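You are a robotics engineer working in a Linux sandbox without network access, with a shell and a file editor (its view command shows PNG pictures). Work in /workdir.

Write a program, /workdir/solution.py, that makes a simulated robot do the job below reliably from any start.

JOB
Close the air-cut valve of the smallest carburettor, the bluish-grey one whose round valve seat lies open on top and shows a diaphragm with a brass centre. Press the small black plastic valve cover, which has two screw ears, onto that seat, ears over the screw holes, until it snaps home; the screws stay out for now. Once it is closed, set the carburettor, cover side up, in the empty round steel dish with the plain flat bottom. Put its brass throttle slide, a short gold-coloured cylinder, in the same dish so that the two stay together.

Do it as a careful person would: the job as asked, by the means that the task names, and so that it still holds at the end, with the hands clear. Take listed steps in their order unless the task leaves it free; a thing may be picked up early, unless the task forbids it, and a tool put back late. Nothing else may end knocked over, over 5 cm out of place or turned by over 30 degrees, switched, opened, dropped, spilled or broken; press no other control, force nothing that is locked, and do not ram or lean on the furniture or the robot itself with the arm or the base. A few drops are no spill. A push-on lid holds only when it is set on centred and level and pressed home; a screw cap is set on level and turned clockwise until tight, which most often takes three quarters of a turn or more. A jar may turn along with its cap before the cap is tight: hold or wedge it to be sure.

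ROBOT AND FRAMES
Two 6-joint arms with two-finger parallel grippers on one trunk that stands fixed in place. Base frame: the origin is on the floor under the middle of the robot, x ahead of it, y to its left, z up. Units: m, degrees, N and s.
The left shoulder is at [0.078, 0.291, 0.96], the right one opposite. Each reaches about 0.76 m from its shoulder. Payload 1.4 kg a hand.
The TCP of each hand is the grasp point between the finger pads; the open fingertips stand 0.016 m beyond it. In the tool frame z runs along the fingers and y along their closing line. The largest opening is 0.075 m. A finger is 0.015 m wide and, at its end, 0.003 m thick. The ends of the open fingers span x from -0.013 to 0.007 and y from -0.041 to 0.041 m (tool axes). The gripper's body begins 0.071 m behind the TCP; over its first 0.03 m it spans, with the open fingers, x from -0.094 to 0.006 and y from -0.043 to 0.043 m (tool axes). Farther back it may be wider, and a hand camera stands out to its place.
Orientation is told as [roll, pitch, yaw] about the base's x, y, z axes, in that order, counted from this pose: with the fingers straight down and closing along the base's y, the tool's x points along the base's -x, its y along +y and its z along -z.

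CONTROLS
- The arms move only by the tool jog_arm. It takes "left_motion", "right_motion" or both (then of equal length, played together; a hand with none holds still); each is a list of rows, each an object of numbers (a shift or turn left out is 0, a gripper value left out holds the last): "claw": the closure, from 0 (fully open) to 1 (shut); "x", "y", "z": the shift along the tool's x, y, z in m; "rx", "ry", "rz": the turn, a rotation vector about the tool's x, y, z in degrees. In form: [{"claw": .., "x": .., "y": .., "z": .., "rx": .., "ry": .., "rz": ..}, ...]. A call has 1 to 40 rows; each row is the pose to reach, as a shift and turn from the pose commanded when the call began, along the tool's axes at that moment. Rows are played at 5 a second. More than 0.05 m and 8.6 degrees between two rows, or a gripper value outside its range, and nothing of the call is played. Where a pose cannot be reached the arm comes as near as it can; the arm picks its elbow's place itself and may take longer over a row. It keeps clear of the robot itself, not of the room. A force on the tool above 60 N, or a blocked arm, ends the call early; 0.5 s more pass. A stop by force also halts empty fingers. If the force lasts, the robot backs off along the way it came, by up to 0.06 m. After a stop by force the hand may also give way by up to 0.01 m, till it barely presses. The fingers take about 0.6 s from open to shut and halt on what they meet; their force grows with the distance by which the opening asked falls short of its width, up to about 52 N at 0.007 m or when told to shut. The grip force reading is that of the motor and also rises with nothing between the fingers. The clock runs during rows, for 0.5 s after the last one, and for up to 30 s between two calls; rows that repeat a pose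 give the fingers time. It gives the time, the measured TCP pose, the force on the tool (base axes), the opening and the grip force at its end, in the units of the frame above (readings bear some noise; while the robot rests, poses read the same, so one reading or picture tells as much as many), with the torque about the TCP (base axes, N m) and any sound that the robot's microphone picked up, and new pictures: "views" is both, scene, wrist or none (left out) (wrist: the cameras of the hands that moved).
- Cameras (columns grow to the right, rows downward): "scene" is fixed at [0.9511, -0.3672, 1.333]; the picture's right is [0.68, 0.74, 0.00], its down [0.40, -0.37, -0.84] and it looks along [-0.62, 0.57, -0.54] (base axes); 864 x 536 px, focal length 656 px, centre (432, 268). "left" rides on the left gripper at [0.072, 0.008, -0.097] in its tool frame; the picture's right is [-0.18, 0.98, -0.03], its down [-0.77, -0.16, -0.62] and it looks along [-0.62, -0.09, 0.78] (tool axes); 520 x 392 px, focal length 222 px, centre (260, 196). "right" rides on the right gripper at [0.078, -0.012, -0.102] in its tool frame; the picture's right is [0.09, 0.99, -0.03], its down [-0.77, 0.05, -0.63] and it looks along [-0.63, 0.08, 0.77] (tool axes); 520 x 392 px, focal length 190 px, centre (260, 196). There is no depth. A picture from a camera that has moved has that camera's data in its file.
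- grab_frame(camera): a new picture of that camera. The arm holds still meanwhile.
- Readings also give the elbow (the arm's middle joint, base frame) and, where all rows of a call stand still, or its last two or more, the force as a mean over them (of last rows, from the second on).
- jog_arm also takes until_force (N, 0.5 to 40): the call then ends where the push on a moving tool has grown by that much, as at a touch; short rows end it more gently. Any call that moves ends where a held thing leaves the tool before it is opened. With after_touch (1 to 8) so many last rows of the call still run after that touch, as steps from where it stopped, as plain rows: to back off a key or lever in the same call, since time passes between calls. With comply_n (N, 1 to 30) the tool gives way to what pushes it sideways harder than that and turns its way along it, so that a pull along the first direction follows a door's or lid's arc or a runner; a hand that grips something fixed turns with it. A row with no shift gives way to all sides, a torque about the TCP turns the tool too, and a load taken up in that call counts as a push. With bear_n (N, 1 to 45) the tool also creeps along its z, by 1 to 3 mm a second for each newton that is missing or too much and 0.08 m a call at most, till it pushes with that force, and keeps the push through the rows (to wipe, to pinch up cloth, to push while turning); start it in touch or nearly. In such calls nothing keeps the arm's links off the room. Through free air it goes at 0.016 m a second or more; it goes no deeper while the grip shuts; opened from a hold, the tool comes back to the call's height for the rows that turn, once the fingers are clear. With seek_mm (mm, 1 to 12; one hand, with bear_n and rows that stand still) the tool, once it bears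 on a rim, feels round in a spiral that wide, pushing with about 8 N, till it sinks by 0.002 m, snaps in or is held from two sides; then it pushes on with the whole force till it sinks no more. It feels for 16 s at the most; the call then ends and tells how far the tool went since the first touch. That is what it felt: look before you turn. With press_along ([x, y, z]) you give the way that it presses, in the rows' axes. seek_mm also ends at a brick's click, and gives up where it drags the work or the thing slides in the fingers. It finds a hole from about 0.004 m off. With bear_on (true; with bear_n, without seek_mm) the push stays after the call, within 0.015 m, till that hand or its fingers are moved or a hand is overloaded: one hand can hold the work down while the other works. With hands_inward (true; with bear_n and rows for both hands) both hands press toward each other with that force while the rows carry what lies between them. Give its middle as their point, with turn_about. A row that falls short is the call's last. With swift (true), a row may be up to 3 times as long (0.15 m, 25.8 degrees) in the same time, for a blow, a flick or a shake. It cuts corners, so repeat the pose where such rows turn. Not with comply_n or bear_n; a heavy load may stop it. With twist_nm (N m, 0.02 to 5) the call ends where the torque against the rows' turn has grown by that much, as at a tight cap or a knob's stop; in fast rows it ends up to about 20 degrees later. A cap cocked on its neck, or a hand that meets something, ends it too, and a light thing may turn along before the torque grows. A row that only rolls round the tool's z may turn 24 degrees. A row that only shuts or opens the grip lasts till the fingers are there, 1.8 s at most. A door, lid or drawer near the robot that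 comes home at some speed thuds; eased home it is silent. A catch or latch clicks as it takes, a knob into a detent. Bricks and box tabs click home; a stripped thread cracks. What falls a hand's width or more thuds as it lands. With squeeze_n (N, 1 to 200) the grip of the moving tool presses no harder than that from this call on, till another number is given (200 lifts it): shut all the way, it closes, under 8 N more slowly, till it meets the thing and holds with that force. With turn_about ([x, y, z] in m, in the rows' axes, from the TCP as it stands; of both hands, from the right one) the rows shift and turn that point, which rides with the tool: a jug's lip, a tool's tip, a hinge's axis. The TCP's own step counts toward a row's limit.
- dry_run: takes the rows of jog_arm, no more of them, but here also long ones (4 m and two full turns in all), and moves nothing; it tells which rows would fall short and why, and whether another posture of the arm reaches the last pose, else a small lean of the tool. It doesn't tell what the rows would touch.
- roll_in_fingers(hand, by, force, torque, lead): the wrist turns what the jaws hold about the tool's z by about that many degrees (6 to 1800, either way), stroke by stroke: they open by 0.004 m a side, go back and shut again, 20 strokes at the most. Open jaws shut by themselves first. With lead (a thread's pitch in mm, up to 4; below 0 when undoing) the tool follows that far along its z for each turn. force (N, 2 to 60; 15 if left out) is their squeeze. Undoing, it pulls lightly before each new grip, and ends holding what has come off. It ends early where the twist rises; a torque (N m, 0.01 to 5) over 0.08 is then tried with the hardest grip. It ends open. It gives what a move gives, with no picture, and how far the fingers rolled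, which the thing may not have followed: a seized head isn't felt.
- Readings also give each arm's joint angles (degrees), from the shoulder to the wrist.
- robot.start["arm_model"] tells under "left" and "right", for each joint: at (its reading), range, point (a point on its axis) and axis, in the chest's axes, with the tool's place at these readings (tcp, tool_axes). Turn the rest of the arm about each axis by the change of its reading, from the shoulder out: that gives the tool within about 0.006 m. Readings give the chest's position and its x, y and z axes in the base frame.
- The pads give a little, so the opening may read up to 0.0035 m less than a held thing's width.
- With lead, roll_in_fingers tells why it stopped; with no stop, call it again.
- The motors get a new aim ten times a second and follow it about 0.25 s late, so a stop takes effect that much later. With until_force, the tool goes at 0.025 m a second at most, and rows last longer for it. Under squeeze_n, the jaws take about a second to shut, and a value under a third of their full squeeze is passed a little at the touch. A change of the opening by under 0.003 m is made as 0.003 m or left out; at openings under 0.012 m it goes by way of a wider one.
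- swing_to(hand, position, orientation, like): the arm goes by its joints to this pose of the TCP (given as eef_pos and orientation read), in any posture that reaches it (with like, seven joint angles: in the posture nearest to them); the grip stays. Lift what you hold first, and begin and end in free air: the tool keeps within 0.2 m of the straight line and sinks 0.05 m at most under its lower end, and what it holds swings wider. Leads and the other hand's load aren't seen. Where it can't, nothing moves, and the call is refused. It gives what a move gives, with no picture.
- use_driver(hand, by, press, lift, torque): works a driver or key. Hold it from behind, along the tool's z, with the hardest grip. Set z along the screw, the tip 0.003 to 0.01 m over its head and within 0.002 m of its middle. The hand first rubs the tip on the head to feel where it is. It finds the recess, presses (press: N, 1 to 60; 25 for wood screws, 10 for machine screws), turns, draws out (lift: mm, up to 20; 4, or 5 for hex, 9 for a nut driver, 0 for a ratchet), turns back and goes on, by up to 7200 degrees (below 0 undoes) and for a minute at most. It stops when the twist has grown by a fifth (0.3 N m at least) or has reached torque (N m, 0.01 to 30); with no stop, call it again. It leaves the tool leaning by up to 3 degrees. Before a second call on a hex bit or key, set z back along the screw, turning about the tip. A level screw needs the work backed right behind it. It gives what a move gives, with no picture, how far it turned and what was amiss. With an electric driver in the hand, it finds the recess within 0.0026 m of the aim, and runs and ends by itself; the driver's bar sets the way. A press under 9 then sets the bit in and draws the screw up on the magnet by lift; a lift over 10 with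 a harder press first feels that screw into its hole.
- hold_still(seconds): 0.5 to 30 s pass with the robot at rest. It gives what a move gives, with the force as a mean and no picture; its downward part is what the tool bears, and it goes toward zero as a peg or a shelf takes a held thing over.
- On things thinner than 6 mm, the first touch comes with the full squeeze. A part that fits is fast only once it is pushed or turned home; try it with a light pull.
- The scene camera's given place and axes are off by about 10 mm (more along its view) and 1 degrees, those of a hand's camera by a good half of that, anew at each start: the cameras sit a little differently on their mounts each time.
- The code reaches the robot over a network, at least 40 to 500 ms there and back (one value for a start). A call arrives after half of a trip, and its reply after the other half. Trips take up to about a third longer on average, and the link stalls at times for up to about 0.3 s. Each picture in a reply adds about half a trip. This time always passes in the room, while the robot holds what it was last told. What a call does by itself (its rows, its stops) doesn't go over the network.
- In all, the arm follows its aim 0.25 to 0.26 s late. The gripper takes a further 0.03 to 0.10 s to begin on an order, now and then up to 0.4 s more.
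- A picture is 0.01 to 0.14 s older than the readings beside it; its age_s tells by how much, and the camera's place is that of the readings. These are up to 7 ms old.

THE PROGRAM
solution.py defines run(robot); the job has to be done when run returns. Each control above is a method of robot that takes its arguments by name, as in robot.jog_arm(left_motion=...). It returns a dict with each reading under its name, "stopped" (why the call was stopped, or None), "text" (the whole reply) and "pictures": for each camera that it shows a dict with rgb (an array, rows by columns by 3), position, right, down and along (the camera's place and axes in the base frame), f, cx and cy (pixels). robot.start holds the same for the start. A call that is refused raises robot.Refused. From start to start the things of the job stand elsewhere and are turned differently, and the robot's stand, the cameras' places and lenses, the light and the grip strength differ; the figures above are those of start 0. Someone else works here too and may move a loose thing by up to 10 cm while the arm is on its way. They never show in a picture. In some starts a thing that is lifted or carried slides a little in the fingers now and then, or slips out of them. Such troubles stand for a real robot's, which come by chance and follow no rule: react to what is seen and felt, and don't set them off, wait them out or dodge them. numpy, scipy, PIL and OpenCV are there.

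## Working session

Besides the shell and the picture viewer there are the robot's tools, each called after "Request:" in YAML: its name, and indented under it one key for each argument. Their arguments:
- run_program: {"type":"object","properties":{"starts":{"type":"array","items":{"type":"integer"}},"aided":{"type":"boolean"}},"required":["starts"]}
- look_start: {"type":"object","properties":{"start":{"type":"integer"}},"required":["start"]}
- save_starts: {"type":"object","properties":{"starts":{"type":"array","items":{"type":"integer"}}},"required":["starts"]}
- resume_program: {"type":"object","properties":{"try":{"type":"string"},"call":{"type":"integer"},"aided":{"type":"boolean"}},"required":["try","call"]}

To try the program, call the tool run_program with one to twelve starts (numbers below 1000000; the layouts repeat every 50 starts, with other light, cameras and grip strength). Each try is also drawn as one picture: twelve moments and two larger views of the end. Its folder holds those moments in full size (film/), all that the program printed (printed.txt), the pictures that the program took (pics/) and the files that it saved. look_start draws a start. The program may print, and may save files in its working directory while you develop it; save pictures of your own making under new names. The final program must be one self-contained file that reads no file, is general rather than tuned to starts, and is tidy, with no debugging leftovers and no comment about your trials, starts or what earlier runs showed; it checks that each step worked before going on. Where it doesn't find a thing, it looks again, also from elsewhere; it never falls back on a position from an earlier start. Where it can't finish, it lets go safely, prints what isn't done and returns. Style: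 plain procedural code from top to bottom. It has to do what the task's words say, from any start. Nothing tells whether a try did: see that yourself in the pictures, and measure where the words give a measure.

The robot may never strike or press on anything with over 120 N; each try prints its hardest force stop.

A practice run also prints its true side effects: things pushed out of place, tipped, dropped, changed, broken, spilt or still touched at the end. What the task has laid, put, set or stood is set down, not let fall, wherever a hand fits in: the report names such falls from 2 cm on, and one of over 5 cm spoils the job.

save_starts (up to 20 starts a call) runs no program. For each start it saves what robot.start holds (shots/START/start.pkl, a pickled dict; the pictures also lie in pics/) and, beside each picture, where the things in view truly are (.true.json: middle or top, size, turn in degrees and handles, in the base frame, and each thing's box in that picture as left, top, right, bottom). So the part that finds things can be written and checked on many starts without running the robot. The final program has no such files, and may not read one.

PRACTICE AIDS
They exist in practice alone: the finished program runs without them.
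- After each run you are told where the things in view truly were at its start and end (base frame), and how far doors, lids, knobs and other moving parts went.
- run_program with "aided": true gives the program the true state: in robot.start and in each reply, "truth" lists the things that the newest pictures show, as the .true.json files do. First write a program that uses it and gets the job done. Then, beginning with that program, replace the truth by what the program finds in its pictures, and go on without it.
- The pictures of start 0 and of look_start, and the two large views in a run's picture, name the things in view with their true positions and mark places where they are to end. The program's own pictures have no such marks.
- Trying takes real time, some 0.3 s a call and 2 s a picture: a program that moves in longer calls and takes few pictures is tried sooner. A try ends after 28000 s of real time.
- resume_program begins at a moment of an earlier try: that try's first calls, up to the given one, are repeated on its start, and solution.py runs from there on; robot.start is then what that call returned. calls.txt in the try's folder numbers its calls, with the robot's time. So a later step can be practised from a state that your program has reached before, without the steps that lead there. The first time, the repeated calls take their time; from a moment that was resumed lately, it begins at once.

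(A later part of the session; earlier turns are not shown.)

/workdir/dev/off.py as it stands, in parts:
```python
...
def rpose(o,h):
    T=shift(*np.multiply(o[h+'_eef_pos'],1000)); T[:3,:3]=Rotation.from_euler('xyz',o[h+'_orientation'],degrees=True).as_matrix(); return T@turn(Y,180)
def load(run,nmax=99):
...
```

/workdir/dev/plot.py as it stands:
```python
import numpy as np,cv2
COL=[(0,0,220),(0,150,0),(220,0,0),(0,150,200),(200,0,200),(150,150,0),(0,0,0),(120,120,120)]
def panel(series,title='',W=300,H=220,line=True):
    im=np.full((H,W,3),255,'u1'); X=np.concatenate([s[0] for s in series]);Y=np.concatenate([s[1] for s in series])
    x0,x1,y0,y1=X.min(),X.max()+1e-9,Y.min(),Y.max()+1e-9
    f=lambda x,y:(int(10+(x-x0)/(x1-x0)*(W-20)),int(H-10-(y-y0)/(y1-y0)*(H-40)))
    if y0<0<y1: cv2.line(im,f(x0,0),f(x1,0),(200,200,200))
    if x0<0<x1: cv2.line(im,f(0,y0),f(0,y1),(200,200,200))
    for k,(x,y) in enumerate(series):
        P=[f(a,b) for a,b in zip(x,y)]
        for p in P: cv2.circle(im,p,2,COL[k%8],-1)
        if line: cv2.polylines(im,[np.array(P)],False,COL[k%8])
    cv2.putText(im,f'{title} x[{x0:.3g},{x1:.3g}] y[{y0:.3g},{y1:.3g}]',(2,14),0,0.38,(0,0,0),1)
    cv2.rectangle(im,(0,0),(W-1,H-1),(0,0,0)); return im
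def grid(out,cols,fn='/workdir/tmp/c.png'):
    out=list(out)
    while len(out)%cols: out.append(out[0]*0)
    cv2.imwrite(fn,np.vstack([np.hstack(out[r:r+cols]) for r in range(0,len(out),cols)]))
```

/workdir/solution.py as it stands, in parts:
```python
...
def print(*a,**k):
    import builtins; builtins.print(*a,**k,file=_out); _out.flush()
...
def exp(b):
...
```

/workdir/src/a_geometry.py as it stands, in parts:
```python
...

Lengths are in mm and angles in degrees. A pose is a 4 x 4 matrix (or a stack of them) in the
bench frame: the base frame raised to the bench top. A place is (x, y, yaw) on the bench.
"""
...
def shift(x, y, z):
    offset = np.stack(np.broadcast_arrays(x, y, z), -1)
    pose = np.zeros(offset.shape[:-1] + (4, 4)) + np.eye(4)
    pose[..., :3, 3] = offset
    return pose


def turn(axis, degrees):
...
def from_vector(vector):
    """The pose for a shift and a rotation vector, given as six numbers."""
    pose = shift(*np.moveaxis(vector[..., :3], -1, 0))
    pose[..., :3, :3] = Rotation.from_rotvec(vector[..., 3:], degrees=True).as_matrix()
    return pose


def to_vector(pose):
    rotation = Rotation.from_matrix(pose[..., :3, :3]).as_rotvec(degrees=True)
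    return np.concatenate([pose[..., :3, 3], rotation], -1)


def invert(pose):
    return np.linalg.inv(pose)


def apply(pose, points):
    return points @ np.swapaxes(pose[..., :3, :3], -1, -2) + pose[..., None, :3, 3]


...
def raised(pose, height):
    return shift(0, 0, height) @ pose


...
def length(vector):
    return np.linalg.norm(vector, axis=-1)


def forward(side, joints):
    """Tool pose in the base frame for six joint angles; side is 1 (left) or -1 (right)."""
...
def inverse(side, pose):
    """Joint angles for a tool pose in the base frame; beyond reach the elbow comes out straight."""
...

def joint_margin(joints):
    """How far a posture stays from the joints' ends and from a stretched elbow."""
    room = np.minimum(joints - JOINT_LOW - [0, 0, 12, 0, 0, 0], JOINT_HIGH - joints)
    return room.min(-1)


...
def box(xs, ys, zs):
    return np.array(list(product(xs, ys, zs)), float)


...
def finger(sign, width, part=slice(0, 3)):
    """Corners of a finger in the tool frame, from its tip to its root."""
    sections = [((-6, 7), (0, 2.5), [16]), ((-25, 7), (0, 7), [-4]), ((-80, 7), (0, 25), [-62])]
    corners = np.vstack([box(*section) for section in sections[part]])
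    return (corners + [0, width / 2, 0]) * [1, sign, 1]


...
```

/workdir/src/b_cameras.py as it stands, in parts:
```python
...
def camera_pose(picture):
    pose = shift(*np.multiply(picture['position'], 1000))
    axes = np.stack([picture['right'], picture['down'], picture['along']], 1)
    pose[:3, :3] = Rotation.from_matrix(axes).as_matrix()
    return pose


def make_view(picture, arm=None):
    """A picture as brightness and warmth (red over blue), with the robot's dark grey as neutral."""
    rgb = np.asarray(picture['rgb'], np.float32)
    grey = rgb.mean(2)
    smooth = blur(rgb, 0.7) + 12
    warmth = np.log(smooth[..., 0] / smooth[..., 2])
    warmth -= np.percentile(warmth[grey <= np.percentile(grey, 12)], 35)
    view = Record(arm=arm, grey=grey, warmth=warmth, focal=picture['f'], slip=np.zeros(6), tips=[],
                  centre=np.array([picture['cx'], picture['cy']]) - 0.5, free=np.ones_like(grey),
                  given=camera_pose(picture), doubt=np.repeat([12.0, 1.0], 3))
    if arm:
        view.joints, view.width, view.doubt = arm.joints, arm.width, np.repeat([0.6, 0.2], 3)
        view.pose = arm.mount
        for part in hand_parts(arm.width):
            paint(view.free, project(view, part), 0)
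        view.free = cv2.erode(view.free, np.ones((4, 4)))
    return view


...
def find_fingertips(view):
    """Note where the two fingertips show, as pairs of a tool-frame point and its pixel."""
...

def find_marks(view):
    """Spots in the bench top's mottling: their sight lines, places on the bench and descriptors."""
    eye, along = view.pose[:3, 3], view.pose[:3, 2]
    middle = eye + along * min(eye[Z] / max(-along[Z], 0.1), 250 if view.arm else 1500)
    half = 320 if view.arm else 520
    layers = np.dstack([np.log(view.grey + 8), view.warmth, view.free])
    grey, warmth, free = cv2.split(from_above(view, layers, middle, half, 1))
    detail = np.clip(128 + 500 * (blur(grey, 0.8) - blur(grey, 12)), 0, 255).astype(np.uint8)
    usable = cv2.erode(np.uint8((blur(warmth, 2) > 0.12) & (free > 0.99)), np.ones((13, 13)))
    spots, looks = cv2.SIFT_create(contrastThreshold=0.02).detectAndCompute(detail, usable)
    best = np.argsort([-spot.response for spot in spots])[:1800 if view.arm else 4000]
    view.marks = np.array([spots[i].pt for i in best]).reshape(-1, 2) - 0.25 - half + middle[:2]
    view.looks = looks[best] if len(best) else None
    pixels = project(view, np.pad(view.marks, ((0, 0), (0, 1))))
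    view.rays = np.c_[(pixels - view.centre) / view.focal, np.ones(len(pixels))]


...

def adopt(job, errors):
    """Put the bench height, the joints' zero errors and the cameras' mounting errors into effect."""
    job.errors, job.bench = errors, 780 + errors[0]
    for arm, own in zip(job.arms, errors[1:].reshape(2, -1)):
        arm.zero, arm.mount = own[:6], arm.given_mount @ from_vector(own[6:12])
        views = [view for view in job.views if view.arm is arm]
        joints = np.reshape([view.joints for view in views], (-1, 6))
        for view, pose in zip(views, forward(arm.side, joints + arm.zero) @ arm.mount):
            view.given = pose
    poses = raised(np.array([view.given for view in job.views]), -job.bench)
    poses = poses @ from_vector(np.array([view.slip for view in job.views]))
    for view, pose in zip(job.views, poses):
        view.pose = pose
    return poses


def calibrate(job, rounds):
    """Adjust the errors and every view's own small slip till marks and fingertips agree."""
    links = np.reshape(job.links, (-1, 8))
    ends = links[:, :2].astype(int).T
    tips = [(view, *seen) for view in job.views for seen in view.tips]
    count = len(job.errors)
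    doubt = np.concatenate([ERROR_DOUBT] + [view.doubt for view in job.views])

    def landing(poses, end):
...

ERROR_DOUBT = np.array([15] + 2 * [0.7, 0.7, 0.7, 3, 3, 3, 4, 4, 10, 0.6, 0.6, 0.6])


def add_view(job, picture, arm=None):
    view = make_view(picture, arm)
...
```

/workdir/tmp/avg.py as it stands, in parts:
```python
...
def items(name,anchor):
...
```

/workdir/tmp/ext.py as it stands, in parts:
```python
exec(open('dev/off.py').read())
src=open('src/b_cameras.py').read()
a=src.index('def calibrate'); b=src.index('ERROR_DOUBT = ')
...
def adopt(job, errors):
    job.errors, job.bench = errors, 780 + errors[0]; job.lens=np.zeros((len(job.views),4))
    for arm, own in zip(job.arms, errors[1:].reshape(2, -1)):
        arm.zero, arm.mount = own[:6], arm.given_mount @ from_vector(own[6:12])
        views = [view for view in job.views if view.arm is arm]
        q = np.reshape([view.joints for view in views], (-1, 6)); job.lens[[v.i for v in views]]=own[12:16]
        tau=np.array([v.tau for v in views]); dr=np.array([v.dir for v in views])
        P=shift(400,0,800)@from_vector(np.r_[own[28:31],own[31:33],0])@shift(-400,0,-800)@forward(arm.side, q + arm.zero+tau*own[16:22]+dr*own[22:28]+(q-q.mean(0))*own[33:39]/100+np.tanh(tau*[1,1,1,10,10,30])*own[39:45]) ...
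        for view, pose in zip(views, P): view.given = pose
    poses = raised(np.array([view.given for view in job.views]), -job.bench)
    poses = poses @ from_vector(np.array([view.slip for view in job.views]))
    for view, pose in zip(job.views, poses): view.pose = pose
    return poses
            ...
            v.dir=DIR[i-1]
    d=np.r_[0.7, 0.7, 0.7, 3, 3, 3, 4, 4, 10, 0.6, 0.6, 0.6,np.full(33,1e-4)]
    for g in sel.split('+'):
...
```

```bash
cd /workdir && python - <<'E'
s=open('tmp/ext.py').read()
s=s.replace("np.full(33,1e-4)","np.full(42,1e-4)").replace("(0,33)","(0,42)").replace("G=dict(","G=dict(aff=[(45,54,2)],w=[(0,3,3),(3,6,6)],br3=[(31,33,4)],")
s=s.replace("        for view, pose in zip(views, P): view.given = pose","        P[:,:3,3]+=(forward(arm.side,q)[:,:3,3]-[450,0,880])@own[45:54].reshape(3,3).T/100\n        for view, pose in zip(views, P): view.given = pose")
open('tmp/ext.py','w').write(s)
E
python tmp/ext.py 14,0,7 b0+sag+bt+br3+w b0+sag+bt+br+gear b0+sag+bt+aff b0+sag+bt+br+aff | cut -c1-400
```

```text
14 b0+sag+bt+br3+w [5653.  117.   22.] dz -1.6 [  0.04  -0.01   0.39   1.06   0.01  -0.14 -19.93  -6.61   8.01   0.18  -0.46] [  0.18  -0.5    1.12   1.46  -0.    -0.2    7.24  -5.87 -13.62  -0.94  -0.88]
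14 b0+sag+bt+br+gear [5643.   83.   34.] dz -1.8 [  0.13  -0.09   0.51   1.24   0.    -0.14 -18.58  -2.63   3.89   0.19  -0.49   0.24   0.2    0.44  -0.2    0.29  -0.09] [ 0.17 -0.69  0.98  0.66 -0.01 -0.16  6.59 -7.54 -5.39 -1.07 -0.71 -1.86 -0.8  -1.55  0.64 -0.35 -0.08]
14 b0+sag+bt+aff [5639.  102.   43.] dz 1.3 [  0.09  -0.1    0.39   1.02   0.01  -0.14 -16.58  -0.66   5.55  -0.64  -0.59  -0.21   0.42  -1.08   0.15   0.48   0.32  -0.02] [ 0.6  -0.64  0.58  0.12 -0.02 -0.18  5.41 -5.99 -1.41  0.58  0.48  0.77  1.05 -3.22  2.54  1.43  0.4  -3.08]
14 b0+sag+bt+br+aff [5639.   79.   41.] dz 0.2 [  0.03  -0.11   0.65   1.07   0.02  -0.14 -16.5    0.55   5.11   0.24  -0.49  -0.36  -0.52   0.26   0.25  -0.63   0.24  -0.37   0.09  -0.06] [ 0.58 -0.76  0.39  0.45 -0.03 -0.18  7.44 -8.33 -0.17 -0.57 -0.95  0.13  0.86  1.45  1.19 -2.75  1.69  0.97  1.43 -2.87]
0 b0+sag+bt+br3+w [7191.   36.   15.] dz -4.7 [ 0.06  0.08  0.29  0.54  0.03 -0.16 12.    6.87  7.96 -0.08 -1.75] [ 0.01 -0.06  0.21  1.14 -0.01 -0.14  2.46  0.2   7.66 -0.08 -1.74]
0 b0+sag+bt+br+gear [7185.   36.   25.] dz -2.1 [-0.    0.25  0.04  0.07  0.02 -0.15  6.86 -0.97  5.56  0.03 -1.54 -0.23 -0.01 -0.93 -0.33 -0.02 -0.66] [ 0.04  0.11 -0.01  0.63 -0.01 -0.14  4.38 -6.64  4.34 -0.16 -1.38 -0.04 -0.21 -0.45 -0.22 -0.29 -0.25]
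0 b0+sag+bt+aff [7186.   79.   25.] dz 0.1 [ 0.11  0.11  0.02  0.28  0.03 -0.2   4.26 -3.89  8.4  -0.88  0.54 -1.91 -0.29 -1.72  0.44  1.49  0.22 -1.65] [ 0.07  0.05  0.45  0.28 -0.02 -0.14  1.91 -5.26  1.82 -0.49 -0.39 -1.37  0.88 -1.24  0.2   2.62 -0.61 -0.74]
0 b0+sag+bt+br+aff [7178.   36.   26.] dz -1.0 [ 0.18  0.12 -0.1   0.23  0.03 -0.18  8.55 -1.78  9.79  0.03 -1.56 -1.48  0.17 -0.66  0.11 -1.3   0.63  0.97 -0.37 -1.39] [ 0.15  0.07  0.07  0.64 -0.01 -0.14  5.89 -8.06  5.54 -0.03 -1.4  -0.71 -0.   -0.4   0.44 -0.88 -0.13  1.94  0.32 -1.08]
7 b0+sag+bt+br3+w [6228.   40.   11.] dz -4.9 [-0.01  0.2   0.33  0.94  0.   -0.14  5.7  13.28  4.24  0.33 -1.17] [ 0.14  0.14  0.15  0.51  0.01 -0.12  2.2   9.07  9.24 -0.08 -1.49]
7 b0+sag+bt+br+gear [6229.   39.   19.] dz -4.2 [ 0.03  0.09  0.21  0.63  0.   -0.13 10.59 14.98  0.83  0.39 -0.83  0.02 -0.18 -0.65 -0.46 -0.1  -0.02] [ 0.24  0.04  0.17  0.33  0.01 -0.13  3.39 10.17  7.48 -0.19 -1.33  0.51 -0.37 -0.13 -0.1   0.01 -0.06]
7 b0+sag+bt+aff [6225.   59.   18.] dz -0.5 [ 0.1  -0.05  0.31  0.1   0.   -0.12 11.29 14.43  3.18 -1.11  0.04 -1.32  0.01 -1.31 -0.96  0.35  0.94 -1.4 ] [ 0.13  0.01  0.    0.38  0.01 -0.14  4.29  6.76  7.07 -0.34  1.2  -1.27 -1.86 -0.4   1.23 -0.17 -1.34 -1.42]
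7 b0+sag+bt+br+aff [6221.   32.   19.] dz -1.4 [ 0.14 -0.06  0.27  0.45  0.01 -0.12 11.01 13.69  4.8   0.33 -0.78 -1.26 -0.05 -0.99  0.07 -1.01 -0.64  0.56  0.03 -1.69] [ 0.2   0.01  0.19  0.51  0.01 -0.14  5.11  7.88  7.94 -0.19 -1.29 -0.42  0.3  -0.56 -1.16 -0.05  0.82  0.08  0.01 -1.23]
```

```bash
cd /workdir
cat > tmp/t.py <<'E'
exec(open('dev/off.py').read())
for i in range(40):
    s=pickle.load(open(f'shots/{i}/start.pkl','rb'))
    if i<3 or min(s['left_eef_pos'][2],s['right_eef_pos'][2])<0.99: print(i,*[(s[h+'_eef_pos'],inverse(sd,rpose(s,h)).round(),s[h+'_joint angles']) for h,sd in (('left',1),('right',-1))],sep='\n   ')
print(np.array([pickle.load(open(f'shots/{i}/start.pkl','rb'))['pictures']['scene']['position'] for i in range(40)]).T)
log=pickle.load(open('runs/012_start0/log.pkl','rb')); print(log[4][2].keys()); print(log[4][2]['text'][:900])
E
python tmp/t.py
```

```text
0
   ([0.2862, 0.1686, 1.0153], array([-26.,   7.,  76.,  84.,   0., -25.]), [25.7, 6.6, 0.0, 89.6, 83.8, 89.5, 25.4])
   ([0.2558, -0.0962, 1.0158], array([41., 10., 72., 84.,  0., 40.]), [40.5, 9.7, 0.0, 85.9, 84.3, 90.2, 40.3])
1
   ([0.2926, 0.1575, 1.0247], array([-27.,   9.,  71.,  86.,   0., -27.]), [27.0, 9.2, 0.0, 84.4, 86.2, 89.6, 26.7])
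   ([0.2778, -0.4403, 1.0031], array([-28.,   5.,  80.,  81.,   1., -28.]), [-27.9, 5.3, 0.0, 93.8, 80.6, 90.5, -27.7])
2
   ([0.3051, 0.3003, 1.0122], array([-0.,  4., 79., 83., -0.,  0.]), [0.2, 4.1, 0.0, 93.0, 82.9, 90.3, -0.4])
   ([0.2708, -0.286, 1.0124], array([ 3., -3., 87., 83., -0.,  3.]), [2.9, -3.3, 0.0, 100.5, 82.9, 89.7, 2.9])
12
   ([0.2927, 0.3817, 1.0198], array([16.,  5., 77., 85., -0., 16.]), [-16.4, 4.6, 0.0, 90.8, 85.1, 90.3, -16.1])
   ([0.398, -0.302, 0.8843], array([-0., 27., 80., 60.,  0., -0.]), [-0.2, 26.8, 0.0, 93.3, 59.7, 90.2, -0.3])
37
   ([0.2895, 0.2695, 1.0151], array([-6.,  1., 82., 83., -0., -6.]), [6.5, 0.9, 0.0, 95.6, 83.3, 90.2, 6.5])
   ([0.397, -0.3025, 0.883], array([-0., 27., 80., 59.,  0., -0.]), [-0.3, 26.8, 0.0, 93.6, 59.5, 90.3, -0.4])
[[ 0.95  0.67  0.86  1.07  1.05  1.06  0.79  0.41  0.98  0.09  0.68  0.86  0.2  -0.28  0.75  0.43  0.91  0.72  0.64  0.5   0.89  0.61  0.93  1.01  0.96  0.97  0.89  0.93  0.87  1.02  0.93  0.99  0.84  0.54  1.03  0.9
   0.8   1.13  0.66  1.01]
 [-0.37 -0.68  0.32 -0.24 -0.07 -0.11 -0.59 -0.59  0.32 -0.57  0.16 -0.02  0.83  0.38  0.25  0.57  0.03 -0.66  0.43 -0.53  0.21 -0.57 -0.35  0.12  0.08  0.47 -0.23  0.38  0.46  0.28  0.56  0.44  0.21  0.41  0.06  0.11
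  -0.54  0.47  0.26  0.23]
 [ 1.33  1.47  1.44  1.68  1.37  1.45  1.41  1.68  1.39  1.59  1.6   1.44  1.75  1.39  1.57  1.48  1.49  1.53  1.64  1.36  1.6   1.35  1.41  1.47  1.36  1.42  1.42  1.41  1.39  1.5   1.35  1.69  1.56  1.62  1.47  1.47
   1.33  1.42  1.57  1.51]]
dict_keys(['stopped', 'text', 't', 'left_eef_pos', 'left_orientation', 'left_wrist_force', 'left_mean force', 'left_wrist_torque', 'left_gripper_width', 'left_grasp_force', 'left_joint angles', 'left_elbow', 'right_eef_pos', 'right_orientation', 'right_wrist_force', 'right_mean force', 'right_wrist_torque', 'right_gripper_width', 'right_grasp_force', 'right_joint angles', 'right_elbow', "right joints allow a turn about the tool's z of", 'chest position', 'chest axes', 'truth', 'pictures'])
t: 13.2
left_eef_pos: [0.2688, 0.4503, 1.0199]
left_orientation: [0.5, -0.1, 30.1]
left_wrist_force: [-3.6, -1.2, -2.3]
left_mean force: [-2.37, -2.22, -2.33]
left_wrist_torque: [0.08, 0.01, 0.07]
left_gripper_width: 0.075
left_grasp_force: 0.0
left_joint angles: [-34.7, 6.7, 0.0, 88.3, 84.8, 90.5, -4.6]
left_elbow: [0.1022, 0.329, 1.2219]
right_eef_pos: [0.6154, 0.002, 0.8883]
right_orientation: [0.8, -47.0, 53.4]
right_wrist_force: [8.5, 4.0, 0.1]
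right_mean force: [10.53, 4.15, 0.53]
right_wrist_torque: [-0.05, 0.06, -0.05]
right_gripper_width: 0.075
right_grasp_force: 0.1
right_joint angles: [24.3, 60.2, 0.0, 44.3, 32.7, 68.5, -20.9]
right_elbow: [0.2871, -0.197, 1.091]
right joints allow a turn about the tool's z of: [140.0, -90.0]
chest position: [0.0001, -0.0001, 0.9601]
chest axes: [[1.0, 0.0, 0.0], [0.0, 1.0, 0.0], [0.0, 0.0, 1.0]]
```

```bash
cd /workdir && python - <<'E'
s=open('src/a_geometry.py').read()
s=s.replace("""Lengths are in mm and angles in degrees. A pose is a 4 x 4 matrix (or a stack of them) in the
bench frame: the base frame raised to the bench top. A place is (x, y, yaw) on the bench.""","""Lengths are in mm and angles in degrees. A pose is a 4 x 4 matrix (or a stack of them) in the
bench frame: the base frame raised to the bench top. A place is (x, y, yaw) on the bench.""")
s=s.replace('''def joint_margin(''','''def levers(side, joints, point):
    """Torque (N m) on each joint for one newton that pulls a tool-frame point down."""
    nudged = joints[..., None, :] + 0.01 * np.eye(7, 6)
    height = forward(side, nudged)[..., Z, :] @ [*point, 1]
    return (height[..., 6:] - height[..., :6]) / np.radians(10)


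def joint_margin(''')
open('src/a_geometry.py','w').write(s)
s=open('src/b_cameras.py').read()
a=s.index('def adopt'); b=s.index('def calibrate')
s=s[:a]+'''def joint_errors(arm, joints):
    """What the true joint angles have beyond the readings: zero, scale and sag under the hand."""
    weight = 12 * levers(arm.side, joints, (-40, 0, -100))
    return arm.zero + arm.scale * (joints - [0, 35, 60, 55, 0, 0]) + arm.sag * weight


def true_pose(arm, joints):
    return arm.base @ forward(arm.side, joints + joint_errors(arm, joints))


def adopt(job, errors):
    """Put a set of the arms' and hand cameras' errors into effect; gives all views' poses."""
    job.errors = errors
    for arm, (zero, mount, base, sag, scale) in zip(job.arms, errors.reshape(2, 5, 6)):
        arm.zero, arm.sag, arm.scale = zero, sag + USUAL_SAG, scale / 100
        arm.mount = arm.given_mount @ from_vector(mount)
        arm.base = shift(450, 0, 100) @ from_vector(base) @ shift(-450, 0, -100 - ROUGH_BENCH)
        views = [view for view in job.views if view.arm is arm]
        joints = np.reshape([view.joints for view in views], (-1, 6))
        for view, pose in zip(views, true_pose(arm, joints) @ arm.mount):
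            view.given = pose
    poses = np.array([view.given for view in job.views])
    poses = poses @ from_vector(np.array([view.slip for view in job.views]))
    for view, pose in zip(job.views, poses):
        view.pose = pose
    return poses


'''+s[b:]
s=s.replace("ERROR_DOUBT = np.array([15] + 2 * [0.7, 0.7, 0.7, 3, 3, 3, 4, 4, 10, 0.6, 0.6, 0.6])\n\n\n","")
s=s.replace("def find_marks(view):",'''ROUGH_BENCH = 780
USUAL_SAG = np.array([0, 0.1, 0.05, 0.5, 1.1, 0])
ERROR_DOUBT = np.tile([0.7, 0.7, 0.7, 3.5, 3.5, 3.5,      # the joints' zeros
                       4, 4, 10, 0.6, 0.6, 0.6,           # the camera on its bracket
                       12, 12, 15, 0.6, 1.2, 0.3,         # the arm's base against the bench
                       0.01, 0.1, 0.1, 0.4, 0.5, 0.01,    # sag, degrees per N m
                       0.4, 0.4, 0.4, 0.4, 0.3, 0.3], 2)  # the joints' scales, per cent


def find_marks(view):''')
s=s.replace("given=camera_pose(picture), doubt=np.repeat([12.0, 1.0], 3))","given=raised(camera_pose(picture), -ROUGH_BENCH), doubt=np.repeat([14, 0.8], 3))").replace("np.repeat([0.6, 0.2], 3)","np.repeat([0.5, 0.13], 3)")
open('src/b_cameras.py','w').write(s)
E
cat > src/c_motion.py <<'E'
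# ---------------------------------------------------------------- moving the arms

DEAD_BAND = np.array([0.39, 0.7, 0.2, 0.3, 0.4, 0.4])
BASE_PLAY = 0.14
STIFFNESS = np.radians([75, 75, 75, 12, 12, 12])
TRAVEL_HEIGHT = 80
OPEN = 75


class Trouble(Exception):
    """A step didn't go as planned; the work has to be looked at afresh."""


def read_pose(reply, name):
    pose = shift(*np.multiply(reply[name + '_eef_pos'], 1000))
    pose[:3, :3] = Rotation.from_euler('xyz', reply[name + '_orientation'], degrees=True).as_matrix()
    return pose @ turn(Y, 180)


def read(job, reply):
    for arm in job.arms:
        joints = inverse(arm.side, read_pose(reply, arm.name))
        joints[0] = np.clip(arm.joints[0], joints[0] - BASE_PLAY, joints[0] + BASE_PLAY)
        arm.joints, arm.width = joints, reply[arm.name + '_gripper_width'] * 1000
    for line in reply['text'].splitlines():
        if line.startswith('heard') and ('snap' in line or 'pop' in line):
            job.snapped = line.rfind('snap') > line.rfind('pop')


def tool_pose(arm):
    return arm.trim @ true_pose(arm, arm.joints)


def joints_for(arm, pose):
    """The readings at which the tool truly has this pose."""
    true = inverse(arm.side, invert(arm.trim @ arm.base) @ pose)
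    return true - joint_errors(arm, true - joint_errors(arm, true))


def command(job, arm, postures):
    """Play a series of commanded postures as rows of jog_arm."""
    for first in range(0, len(postures), 40):
        batch = postures[first:first + 40]
        steps = to_vector(invert(forward(arm.side, arm.command)) @ forward(arm.side, batch))
        steps[:, :3] /= 1000
        rows = [dict(zip(('x', 'y', 'z', 'rx', 'ry', 'rz'), step)) for step in steps.tolist()]
        reply = job.robot.jog_arm(**{arm.name + '_motion': rows})
        read(job, reply)
        arm.command = batch[-1]
        if reply['stopped'] or 'out of reach' in reply['text']:
            arm.command = arm.joints
            raise Trouble(reply['stopped'] or 'a pose was out of reach')


def follow(job, arm, path, pace, band=DEAD_BAND, free=True):
    """Go along a path of readings at pace mm a row, leading each joint by its friction.

    In free air, what a joint then lacks beyond its friction is taken as droop under load.
    """
    path = np.vstack([arm.joints, path])
    poses = forward(arm.side, path)
    steps = to_vector(invert(poses[:-1]) @ poses[1:])
    way = np.r_[0, np.cumsum(np.maximum(length(steps[:, :3]), 4.5 * length(steps[:, 3:])) + 1e-6)]
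    count = int(way[-1] / pace) + 3
    speed = np.minimum(np.minimum(np.arange(1, count + 1), np.arange(count, 0, -1)), 3)
    stations = np.cumsum(np.r_[speed, 0]) / speed.sum() * way[-1]
    postures = np.stack([np.interp(stations, way, joint) for joint in path.T], 1)
    lead = arm.command - arm.joints - arm.droop
    for posture, step in zip(postures, np.diff(postures, axis=0, prepend=path[:1])):
        lead = np.clip(lead + 10 * step, -band, band)
        posture += lead + arm.droop
    command(job, arm, postures)
    if free:
        stretch = arm.command - arm.joints
        arm.droop = np.clip(arm.droop, stretch - band, stretch + band)


def move(job, arm, pose, pace=8, free=True):
    """Go to a pose in a straight line."""
    start = tool_pose(arm)
    line = start @ from_vector(np.linspace(0, to_vector(invert(start) @ pose), 16)[1:])
    follow(job, arm, joints_for(arm, line), pace, free=free)


def miss(arm, pose):
    """How far the fingertips are from where a pose wants them, a degree counting as half a mm."""
    error = to_vector(shift(0, 0, -16) @ invert(pose) @ tool_pose(arm) @ shift(0, 0, 16))
    return max(length(error[:3]), length(error[3:]) / 2)


def settle(job, arm, pose, tolerance=0.7):
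    """Creep onto a pose in free air."""
    for attempt in range(10):
        if miss(arm, pose) < tolerance:
            break
        follow(job, arm, joints_for(arm, pose), 4, DEAD_BAND * 0.9 ** (attempt + 1))


def set_fingers(job, arm, width, **options):
    rows = [{'claw': float(np.clip(1 - width / OPEN, 0, 1))}]
    read(job, job.robot.jog_arm(**{arm.name + '_motion': rows}, **options))


def hand_points(width):
    """Points on the outside of the fingers, the gripper's body and the camera, in the tool frame."""
    points = [box((-95, -45, 7), (-46, 0, 46), (-70, -95)), box((-75, -13), (-30, 30), [-170]),
              box((68, 100), (-22, 22), (-100, -132))]
    for sign in (1, -1):
        tip, middle, root = finger(sign, width).reshape(3, 4, 3)
        points += [*np.linspace(tip, middle, 4)[:-1], *np.linspace(middle, root, 9)]
    return np.vstack(points)


def travel(job, arm, pose):
    """Take the empty hand to a pose by its joints, over the top of everything on the bench."""
    goal = joints_for(arm, pose)
    path = np.linspace(arm.joints, goal, 30)
    for _ in range(30):
        low = apply(true_pose(arm, path), hand_points(arm.width))[..., Z].min(1) < TRAVEL_HEIGHT
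        path[low, 1] -= 1
    follow(job, arm, np.vstack([path, goal]), 28)


def park(job, arm):
    """Take a hand up and out to its own side, where its commanded pose is also set afresh."""
    if arm.parked:
        return
    rest = np.array([40.0 * arm.side, 0, 72, 84, 0, 0])
    travel(job, arm, true_pose(arm, rest))
    pose = forward(arm.side, rest) @ turn(Y, 180)
    read(job, job.robot.swing_to(
        hand=arm.name, position=(pose[:3, 3] / 1000).tolist(), like=[-40, 0, 0, 86, 84, 90, 0],
        orientation=Rotation.from_matrix(pose[:3, :3]).as_euler('xyz', degrees=True).tolist()))
    arm.command, arm.droop, arm.parked = rest, np.zeros(6), True


def call_up(job, arm):
    """Leave the bench to one arm."""
    for other in job.arms:
        if other is not arm:
            park(job, other)
    arm.parked = False


E
cat > src/d_looking.py <<'E'
# ---------------------------------------------------------------- looking

def hand_pose(x, y, z, heading, lean):
    """Tool pose with the middle of the fingertips at a point; leaning points the fingers ahead."""
    return shift(x, y, z) @ turn(Z, heading) @ turn(Y, 180 - np.asarray(lean)) @ shift(0, 0, -16)


def look(job, arm):
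    """Take a hand's picture, and learn from it where the hand truly is."""
    view = add_view(job, job.robot.grab_frame(camera=arm.name)['pictures'][arm.name], arm)
    calibrate(job, 2)
    arm.trim = view.pose @ invert(view.given)
    return view


def look_over(job):
    view = make_view(job.robot.grab_frame(camera='scene')['pictures']['scene'])
    view.pose = job.views[0].pose
    return view


def viewpoints(job, arm, target, nearest, farthest, height):
    """Reachable tool poses from which a point shows beside the fingers, with their joint angles."""
    def spread(low, high):
        return job.random.uniform(low, high, 12000)

    sight = turn(Y, spread(-24, -2)) @ turn(X, spread(-22, 22)) @ shift(0, 0, spread(nearest, farthest))
    seen_at = arm.mount[:3, 3] + sight[:, :3, 3]
    poses = (shift(*target) @ turn(Z, spread(-180, 180)) @ turn(Y, 180 - spread(-30, 50))
             @ turn(X, spread(-40, 40)) @ shift(*-seen_at.T))
    joints = inverse(arm.side, invert(arm.base) @ poses)
    reachable = joint_margin(joints) > 8
    poses, joints = poses[reachable], joints[reachable]
    x, y, z = (apply(poses, hand_points(OPEN)) * [1, arm.side, 1]).min(1).T
    clear = (x > 170) & (y > -280) & (z > height)
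    return poses[clear], joints[clear]


def survey(job):
    """Show each hand's camera the bench from many postures, and calibrate from these pictures."""
    scene = add_view(job, job.robot.grab_frame(camera='scene')['pictures']['scene'])
    marks = scene.marks[length(scene.marks) < 800]
    middle = np.median(marks, 0) if len(marks) > 50 else (500, 0)
    for arm in job.arms:
        poses, joints = viewpoints(job, arm, (*middle, 0), 200, 480, TRAVEL_HEIGHT + 20)
        if len(poses) < 20:
            continue
        call_up(job, arm)
        novelty = np.full(len(poses), 1e3)
        distance = length((poses @ arm.mount)[:, :3, 3] - (*middle, 0))
        for width in (OPEN, OPEN, OPEN, 26, 26, 26, 26, OPEN, OPEN, OPEN):
            choice = np.argmax(novelty / distance)
            novelty = np.minimum(novelty, length((joints - joints[choice]) * [2, 1, 1, 1, 1, 0.6]))
            if abs(arm.width - width) > 3:
                set_fingers(job, arm, width)
            travel(job, arm, poses[choice])
            find_fingertips(add_view(job, job.robot.grab_frame(camera=arm.name)['pictures'][arm.name], arm))
        park(job, arm)
    calibrate(job, 12)
    scene.given, scene.slip, scene.doubt = scene.pose, np.zeros(6), scene.doubt / 1000


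def begin(robot):
    job = Record(robot=robot, arms=[], views=[], links=[], errors=np.zeros(len(ERROR_DOUBT)),
                 snapped=False, random=np.random.default_rng(0))
    for name, side in (('left', 1), ('right', -1)):
        pose = read_pose(robot.start, name)
        joints = inverse(side, pose)
        job.arms.append(Record(
            name=name, side=side, joints=joints, command=joints, droop=np.zeros(6), parked=False,
            given_mount=invert(pose) @ camera_pose(robot.start['pictures'][name]), trim=np.eye(4),
            base=shift(0, 0, -ROUGH_BENCH), zero=0, scale=0, sag=0))
    read(job, robot.start)
    return job


E
cat > dev/tail.py <<'E'

# ======== development only
import pickle, time, traceback, builtins
np.set_printoptions(linewidth=200,precision=2,suppress=True)
_out=open('out.txt','w'); DBG={'log':[],'truth':{},'n':0,'t':0}
def dbg(*a):
    builtins.print(DBG['n'],*a,file=_out); _out.flush()
class Spy:
    def __init__(s,r):
        s.r=r; s.start=r.start; s.Refused=r.Refused; s.note('start',{},r.start)
    def note(s,n,k,o):
        DBG['log'].append((n,k,{a:b for a,b in o.items() if a!='pictures'})); DBG['t']=o.get('t',DBG['t'])
        for t in o.get('truth') or []: DBG['truth'][t['name']]=t
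        if 't' in o: DBG['last']=o
        ex=[l for l in o['text'].split('\n') if l and not l.startswith(('left_','right_','chest','t:','truth','right joints','left joints'))]
        if n not in('start','grab_frame') and (ex or o.get('stopped')): dbg('   >>',n,o.get('stopped'),str(ex)[:300])
    def __getattr__(s,n):
        def f(**k):
            o=getattr(s.r,n)(**k); DBG['n']+=1; s.note(n,k,o); return o
        return f
_make_view=make_view; ALLV=[]
def make_view(picture,arm=None):
    v=_make_view(picture,arm); v.rgb=picture['rgb']; v.truth=dict(DBG['truth']); v.n=DBG['n']; ALLV.append(v); return v
_begin=begin
def begin(robot):
    DBG['job']=_begin(robot); return DBG['job']
_run=run
def run(robot):
    t0=time.process_time()
    try: _run(Spy(robot))
    except Exception: dbg(traceback.format_exc()); builtins.print('CRASH',traceback.format_exc()[-300:])
    finally:
        dbg('cpu',time.process_time()-t0,'sim',DBG['t'])
        job=DBG['job']; job.robot=None
        for v in ALLV:
            for k in ('grey','warmth','free','looks'): vars(v).pop(k,None)
        job.links=np.array(job.links,'f4')
        keep=Record(**{k:v for k,v in vars(job).items() if k in('arms','views','links','errors','misfit')})
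        pickle.dump((keep,ALLV,DBG['log']),open('job.pkl','wb'))
E
cat > dev/x1.py <<'E'
def run(robot):
    job=begin(robot)
    for arm in job.arms: park(job,arm)
    survey(job); look_over(job)
    dbg(job.errors.reshape(10,6)); dbg(np.bincount(np.array(job.links)[:,:2].astype(int).ravel()),[len(v.tips) for v in job.views])
    for name,n in (('black valve cover',2),('small carburettor',3),('steel parts dish',1),('brass throttle slide',2)):
        if name not in DBG['truth']: dbg('no',name); continue
        c=np.multiply(DBG['truth'][name]['centre'],1000); c[2]=20
        arm=job.arms[0 if c[1]>0 else 1]; call_up(job,arm); seen=[]
        for i in range(n):
            poses,joints=viewpoints(job,arm,c,130,400,60)
            d=(poses@arm.mount)[:,:3,3]-c; u=d/length(d)[:,None]; cost=length(d)/u[:,2]**0.7
            for s in seen: cost=cost*(1+np.exp(-length(u-s)**2/0.15))
            k=cost.argmin(); seen.append(u[k])
            travel(job,arm,poses[k]); m=miss(arm,poses[k]); n0=DBG['n']; settle(job,arm,poses[k]); m2=miss(arm,poses[k]); n0=DBG['n']-n0
            before=tool_pose(arm); v=look(job,arm)
            dbg(name,d[k],'miss %.1f %.1f'%(m,m2),n0,'droop',arm.droop,'jump',(tool_pose(arm)-before)[:3,3],'links',sum(l[0]==len(job.views)-1 for l in job.links))
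    # touch-down on both arms
    for arm in job.arms:
        c=np.multiply(DBG['truth']['brass throttle slide' if arm.side>0 else 'black valve cover']['centre'],1000)
        for lean in (0,15,30,45):
            for dy in (0,40,-40,80,-80):
                yaw=DBG['truth']['brass throttle slide']['yaw'] if arm.side>0 else 20
                p=hand_pose(c[0],c[1],8+7*np.sin(np.radians(lean)),(yaw+90)%180-90,lean)
                if joint_margin(joints_for(arm,np.array([p,p@shift(0,0,-60)]))).min()>4: break
            else: continue
            break
        else: continue
        if c[0]<260: continue
        call_up(job,arm); set_fingers(job,arm,65); travel(job,arm,p@shift(0,0,-60)); look(job,arm); move(job,arm,p); m=miss(arm,p); before=tool_pose(arm); look(job,arm)
        dbg('down',arm.name,lean,m,'jump',(tool_pose(arm)-before)[:3,3],'links',sum(l[0]==len(job.views)-1 for l in job.links)); settle(job,arm,p); h=[]
        for z in range(2,18,2):
            move(job,arm,raised(p,-z),2,free=False); h.append(apply(tool_pose(arm),hand_points(arm.width))[:,2].min())
        look(job,arm); dbg('TOUCH',arm.name,lean,np.array(h),apply(tool_pose(arm),hand_points(arm.width))[:,2].min())
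        move(job,arm,p@shift(0,0,-60))
    for arm in job.arms: park(job,arm)
E
cat src/[a-d]*.py dev/x1.py dev/tail.py > solution.py && python -c "
exec(open('dev/off.py').read())
q=np.array([[20,30,60,50,10,40.],[-50,50,30,20,-30,-100]]); print(inverse(1,forward(1,q)),levers(1,q,(0,0,16)))"
```

```text
[[  20.   30.   60.   50.   10.   40.]
 [ -50.   50.   30.   20.  -30. -100.]] [[ 0.    0.47  0.34  0.08 -0.   -0.01]
 [ 0.    0.69  0.48  0.24  0.02  0.04]]
```

Request:
run_program:
  starts: [0,12,14]
  aided: true

```text
start 0: the program ran to its end; ended at 409 s after 194 calls; force stops 0; side effects: none; picture: runs/015_start0/film.png
truly, at the start (base frame, m): small carburettor middle [0.659, 0.021, 0.806], turned 163.0 degrees; steel parts dish middle [0.616, 0.284, 0.803], turned 144.0 degrees; brass throttle slide middle [0.542, 0.017, 0.791], turned 140.0 degrees; valve diaphragm middle [0.654, 0.056, 0.827]
truly, at the end (base frame, m): small carburettor middle [0.659, 0.021, 0.806], turned 163.0 degrees; steel parts dish middle [0.56, 0.246, 0.803], turned 143.0 degrees; brass throttle slide middle [0.542, 0.017, 0.791], turned 140.0 degrees

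start 12: the program ran to its end; ended at 228 s after 113 calls; force stops 0; side effects: none; picture: runs/015_start12/film.png
truly, at the start (base frame, m): small carburettor middle [0.529, 0.442, 0.81], turned -21.0 degrees; steel parts dish middle [0.384, 0.659, 0.808], turned 34.0 degrees; brass throttle slide middle [0.228, 0.573, 0.795], turned -166.0 degrees; valve diaphragm middle [0.532, 0.407, 0.831]; black valve cover middle [0.608, 0.39, 0.791], turned -44.0 degrees
truly, at the end (base frame, m): small carburettor middle [0.529, 0.442, 0.81], turned -21.0 degrees; steel parts dish middle [0.384, 0.659, 0.808], turned 34.0 degrees; brass throttle slide middle [0.228, 0.573, 0.795], turned -166.0 degrees; valve diaphragm middle [0.532, 0.407, 0.831]

start 14: the program ran to its end; ended at 313 s after 134 calls; force stops 0; side effects: none; picture: runs/015_start14/film.png
truly, at the start (base frame, m): small carburettor middle [0.515, 0.02, 0.802], turned 151.0 degrees; steel parts dish middle [0.402, 0.228, 0.799], turned 5.0 degrees; brass throttle slide middle [0.254, -0.026, 0.787], turned 14.0 degrees; black valve cover middle [0.458, -0.171, 0.783], turned -98.0 degrees; valve diaphragm middle [0.517, 0.056, 0.823]; wire brush middle [0.562, 0.449, 0.798], turned -92.0 degrees
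truly, at the end (base frame, m): small carburettor middle [0.515, 0.02, 0.802], turned 151.0 degrees; steel parts dish middle [0.491, 0.264, 0.799], turned 3.0 degrees; brass throttle slide middle [0.254, -0.026, 0.787], turned 14.0 degrees; wire brush middle [0.562, 0.449, 0.798], turned -92.0 degrees; black valve cover middle [0.458, -0.171, 0.783], turned -98.0 degrees
```

```bash
cd /workdir; for s in 0 12 14; do cat runs/015_start$s/out.txt; done; du -sh runs; df -h . | tail -1
```

```text
55 [[  0.13   0.67   0.43  -0.84   0.89  -0.63]
 [ -2.74  -1.37 -21.33  -0.09   0.32   0.18]
 [  2.28   3.07  10.15   0.09  -1.32   0.  ]
 [  0.    -0.01   0.    -0.13  -0.35   0.  ]
 [  0.73   0.35   0.36   0.3    0.25  -0.09]
 [ -1.17   0.47   0.51  -0.81  -2.86   1.5 ]
 [  6.46  -3.96  10.27   0.53  -0.07  -0.17]
 [  0.06  -3.7    7.7   -0.16  -1.38  -0.2 ]
 [  0.    -0.03   0.01  -0.17  -0.2   -0.  ]
 [  0.34   0.09   0.14   0.18   0.09  -0.07]]
55 [1173  415  288  298  474  615  373  791  448  430  707  196  847  714  460  102  533  560  299  390  377] [0, 1, 2, 1, 1, 1, 2, 2, 1, 0, 2, 2, 2, 2, 2, 2, 2, 2, 2, 1, 2]
67 black valve cover [-64.37 -62.78 100.15] miss 2.5 0.8 10 droop [ 0.05 -0.56 -0.54  0.    0.07  0.19] jump [-0.48  0.69  0.21] links 35
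79 black valve cover [-21.23  16.22 156.09] miss 10.7 3.3 10 droop [-0.02 -0.21 -0.15  0.06 -0.22 -0.01] jump [ 0.23 -0.3  -0.15] links 0
87 small carburettor [-86.33 -33.12 141.21] miss 3.8 0.4 4 droop [-0.04 -0.51  0.1  -0.35  0.    0.04] jump [-0.53  1.74  0.7 ] links 267
99 small carburettor [-36.77  97.52 111.97] miss 11.5 3.8 10 droop [-0.01  0.03  0.3  -0.21 -0.02  0.08] jump [ 0.15 -1.18 -0.26] links 0
109 small carburettor [-142.57   31.67   98.52] miss 6.8 0.3 8 droop [-0.03 -0.74  0.31 -0.2   0.05  0.08] jump [-0.57 -0.04  0.01] links 340
121 steel parts dish [-56.06  38.25 132.9 ] miss 8.5 8.5 10 droop [-0.12 -0.88  1.64 -1.2   0.03 -0.26] jump [ 0.69 -0.57  0.27] links 372
130 brass throttle slide [-47.87  76.01 110.08] miss 5.1 0.6 7 droop [ 0.08 -1.03  0.35 -0.51 -0.08 -0.23] jump [-0.06  0.51 -0.23] links 0
142 brass throttle slide [-77.13 -43.37 124.22] miss 12.6 2.0 10 droop [ 0.04 -0.39 -0.21  0.07 -0.27  0.05] jump [0.02 0.51 0.52] links 378
147 down left 30 3.6200748377023264 jump [ 0.14  0.06 -0.57] links 166
164 TOUCH left 30 [8.21 8.64 8.55 5.68 4.05 2.52 2.26 2.31] 2.774524076175986
172 down right 30 2.223910047552974 jump [ 0.02 -0.37 -0.5 ] links 0
191 TOUCH right 30 [4.09 3.21 2.51 2.11 2.01 1.53 2.12 2.02] 2.245497446502551
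194 cpu 15.986547784999999 sim 408.5
55 [[ 0.08 -0.22  0.17 -3.9   0.08 -1.87]
 [ 0.93  0.43 17.6   0.1  -0.26  0.04]
 [-9.6   0.26 -0.6  -0.2  -0.58  0.05]
 [ 0.   -0.04 -0.04 -0.07 -0.34  0.  ]
 [ 0.13  0.31  0.02  0.21  0.29 -0.11]
 [-0.68  0.43  0.11  0.87 -2.9   2.21]
 [-1.76  2.18  2.27 -0.02  0.25 -0.06]
 [12.41 -6.58  1.52 -0.16 -1.37 -0.06]
 [ 0.    0.02 -0.01 -0.22 -0.13  0.  ]
 [ 0.27 -0.02  0.21 -0.05  0.09 -0.14]]
55 [1308  391  288  484  413  385  551  348  357  921  205  770  767  332  742  364  661  480  560  420  409] [0, 1, 1, 2, 2, 2, 2, 2, 2, 2, 1, 0, 2, 2, 1, 0, 1, 0, 1, 1, 0]
67 black valve cover [-15.43 -67.   111.43] miss 3.5 0.9 10 droop [ 0.18 -0.52 -0.25  0.22 -0.07  0.21] jump [-0.89 -0.11 -0.21] links 90
74 black valve cover [-59.68  70.86 100.86] miss 6.0 0.4 5 droop [ 0.05 -0.   -0.06  0.08 -0.03  0.06] jump [0.45 0.07 0.03] links 0
77 small carburettor [-50.47 -50.85 115.64] miss 2.3 0.6 1 droop [-0.07 -0.    0.22 -0.29 -0.03 -0.11] jump [-0.12 -0.32  0.48] links 239
81 small carburettor [-17.22  67.99 126.15] miss 2.9 0.3 2 droop [ 0.08 -0.   -0.08 -0.16 -0.02  0.06] jump [ 0.15  0.2  -0.24] links 0
84 small carburettor [ 31.19 -80.29 110.44] miss 0.8 0.5 1 droop [-0.07  0.49 -1.07  0.48 -0.2  -0.16] jump [ 4.5  -5.43 -2.07] links 318
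96 steel parts dish [-35.14 -45.47 120.3 ] miss 3.4 0.5 10 droop [ 0.02  0.03 -0.85  0.5   0.2   0.09] jump [-5.4   2.98  2.75] links 161
105 brass throttle slide [ -3.72 -48.08 124.11] miss 5.2 0.6 7 droop [ 0.18  0.17 -0.68  0.31  0.17  0.26] jump [ 0.58  0.16 -0.12] links 39
111 brass throttle slide [-19.08  32.54 148.71] miss 2.7 0.6 4 droop [ 0.08 -0.03 -0.06  0.17 -0.07 -0.04] jump [ 0.61 -0.66 -0.14] links 239
113 cpu 17.285606588999997 sim 227.8
55 [[  0.27   0.49  -0.71  -2.52   0.35  -0.29]
 [ -0.87  -8.48 -15.49  -0.46   0.38   0.75]
 [-16.61  -2.12   8.9   -0.06  -0.66   0.11]
 [  0.    -0.04  -0.    -0.01  -0.28   0.  ]
 [  0.35   0.48   0.43   0.3    0.27  -0.03]
 [ -0.11   0.47  -0.85   5.54   1.04  -2.3 ]
 [ -2.96  -1.63   0.37   0.11   0.16   0.35]
 [ 12.93  -0.42   2.31  -0.18  -1.44   0.02]
 [  0.     0.01  -0.06   0.17  -0.24   0.  ]
 [  0.13   0.25   0.13   0.45   0.12   0.03]]
55 [1120  721  518 1037  560 1153 1032  945  319  614  898  675  490  770  420  560  388  560  482  420  378] [0, 1, 2, 2, 2, 2, 2, 0, 2, 2, 2, 1, 2, 1, 2, 2, 2, 2, 2, 1, 2]
59 black valve cover [-40.35 -67.24 104.23] miss 1.6 0.4 2 droop [-0.02  0.    0.22 -0.32 -0.13 -0.02] jump [-0.41  0.61  0.53] links 349
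67 black valve cover [-30.49  59.58 118.3 ] miss 1.4 0.4 6 droop [ 0.03  0.04 -0.37 -0.02  0.02  0.04] jump [ 0.23 -0.42 -0.39] links 0
75 small carburettor [-65.03  53.16 102.53] miss 3.3 0.3 4 droop [ 0.08 -0.47  0.51  0.    0.04 -0.07] jump [-0.01  0.22 -0.09] links 21
87 small carburettor [-70.15 -68.5  104.06] miss 3.3 4.7 10 droop [ 0.04 -0.04  0.46 -0.23  0.1  -0.02] jump [-0.81 -0.68  0.43] links 207
96 small carburettor [ 36.13  82.44 138.39] miss 8.1 0.7 7 droop [ 0.07 -0.03  0.32 -0.27 -0.06  0.05] jump [0.12 1.02 0.03] links 205
100 steel parts dish [-28.33 -74.11 105.39] miss 2.9 0.5 2 droop [ 0.07 -0.03 -0.46  0.   -0.06  0.06] jump [-0.4  -0.87 -0.42] links 68
105 brass throttle slide [-39.54 -51.04 113.39] miss 1.2 0.4 1 droop [-0.08  0.    0.17  0.    0.    0.  ] jump [ 0.39 -0.89  1.03] links 420
112 brass throttle slide [-15.14  24.75 152.74] miss 3.2 0.6 5 droop [ 0.13 -0.05  0.19  0.    0.05  0.2 ] jump [ 0.43  0.01 -1.21] links 335
117 down right 0 3.2317932685280653 jump [-1.38  0.06  0.42] links 219
131 TOUCH right 0 [6.32 5.67 5.31 2.74 2.11 1.95 1.81 1.65] 2.1979518160419467
134 cpu 18.262250352 sim 313.2
782M	runs
/dev/vda        252G  4.5G   77G   6% /
```

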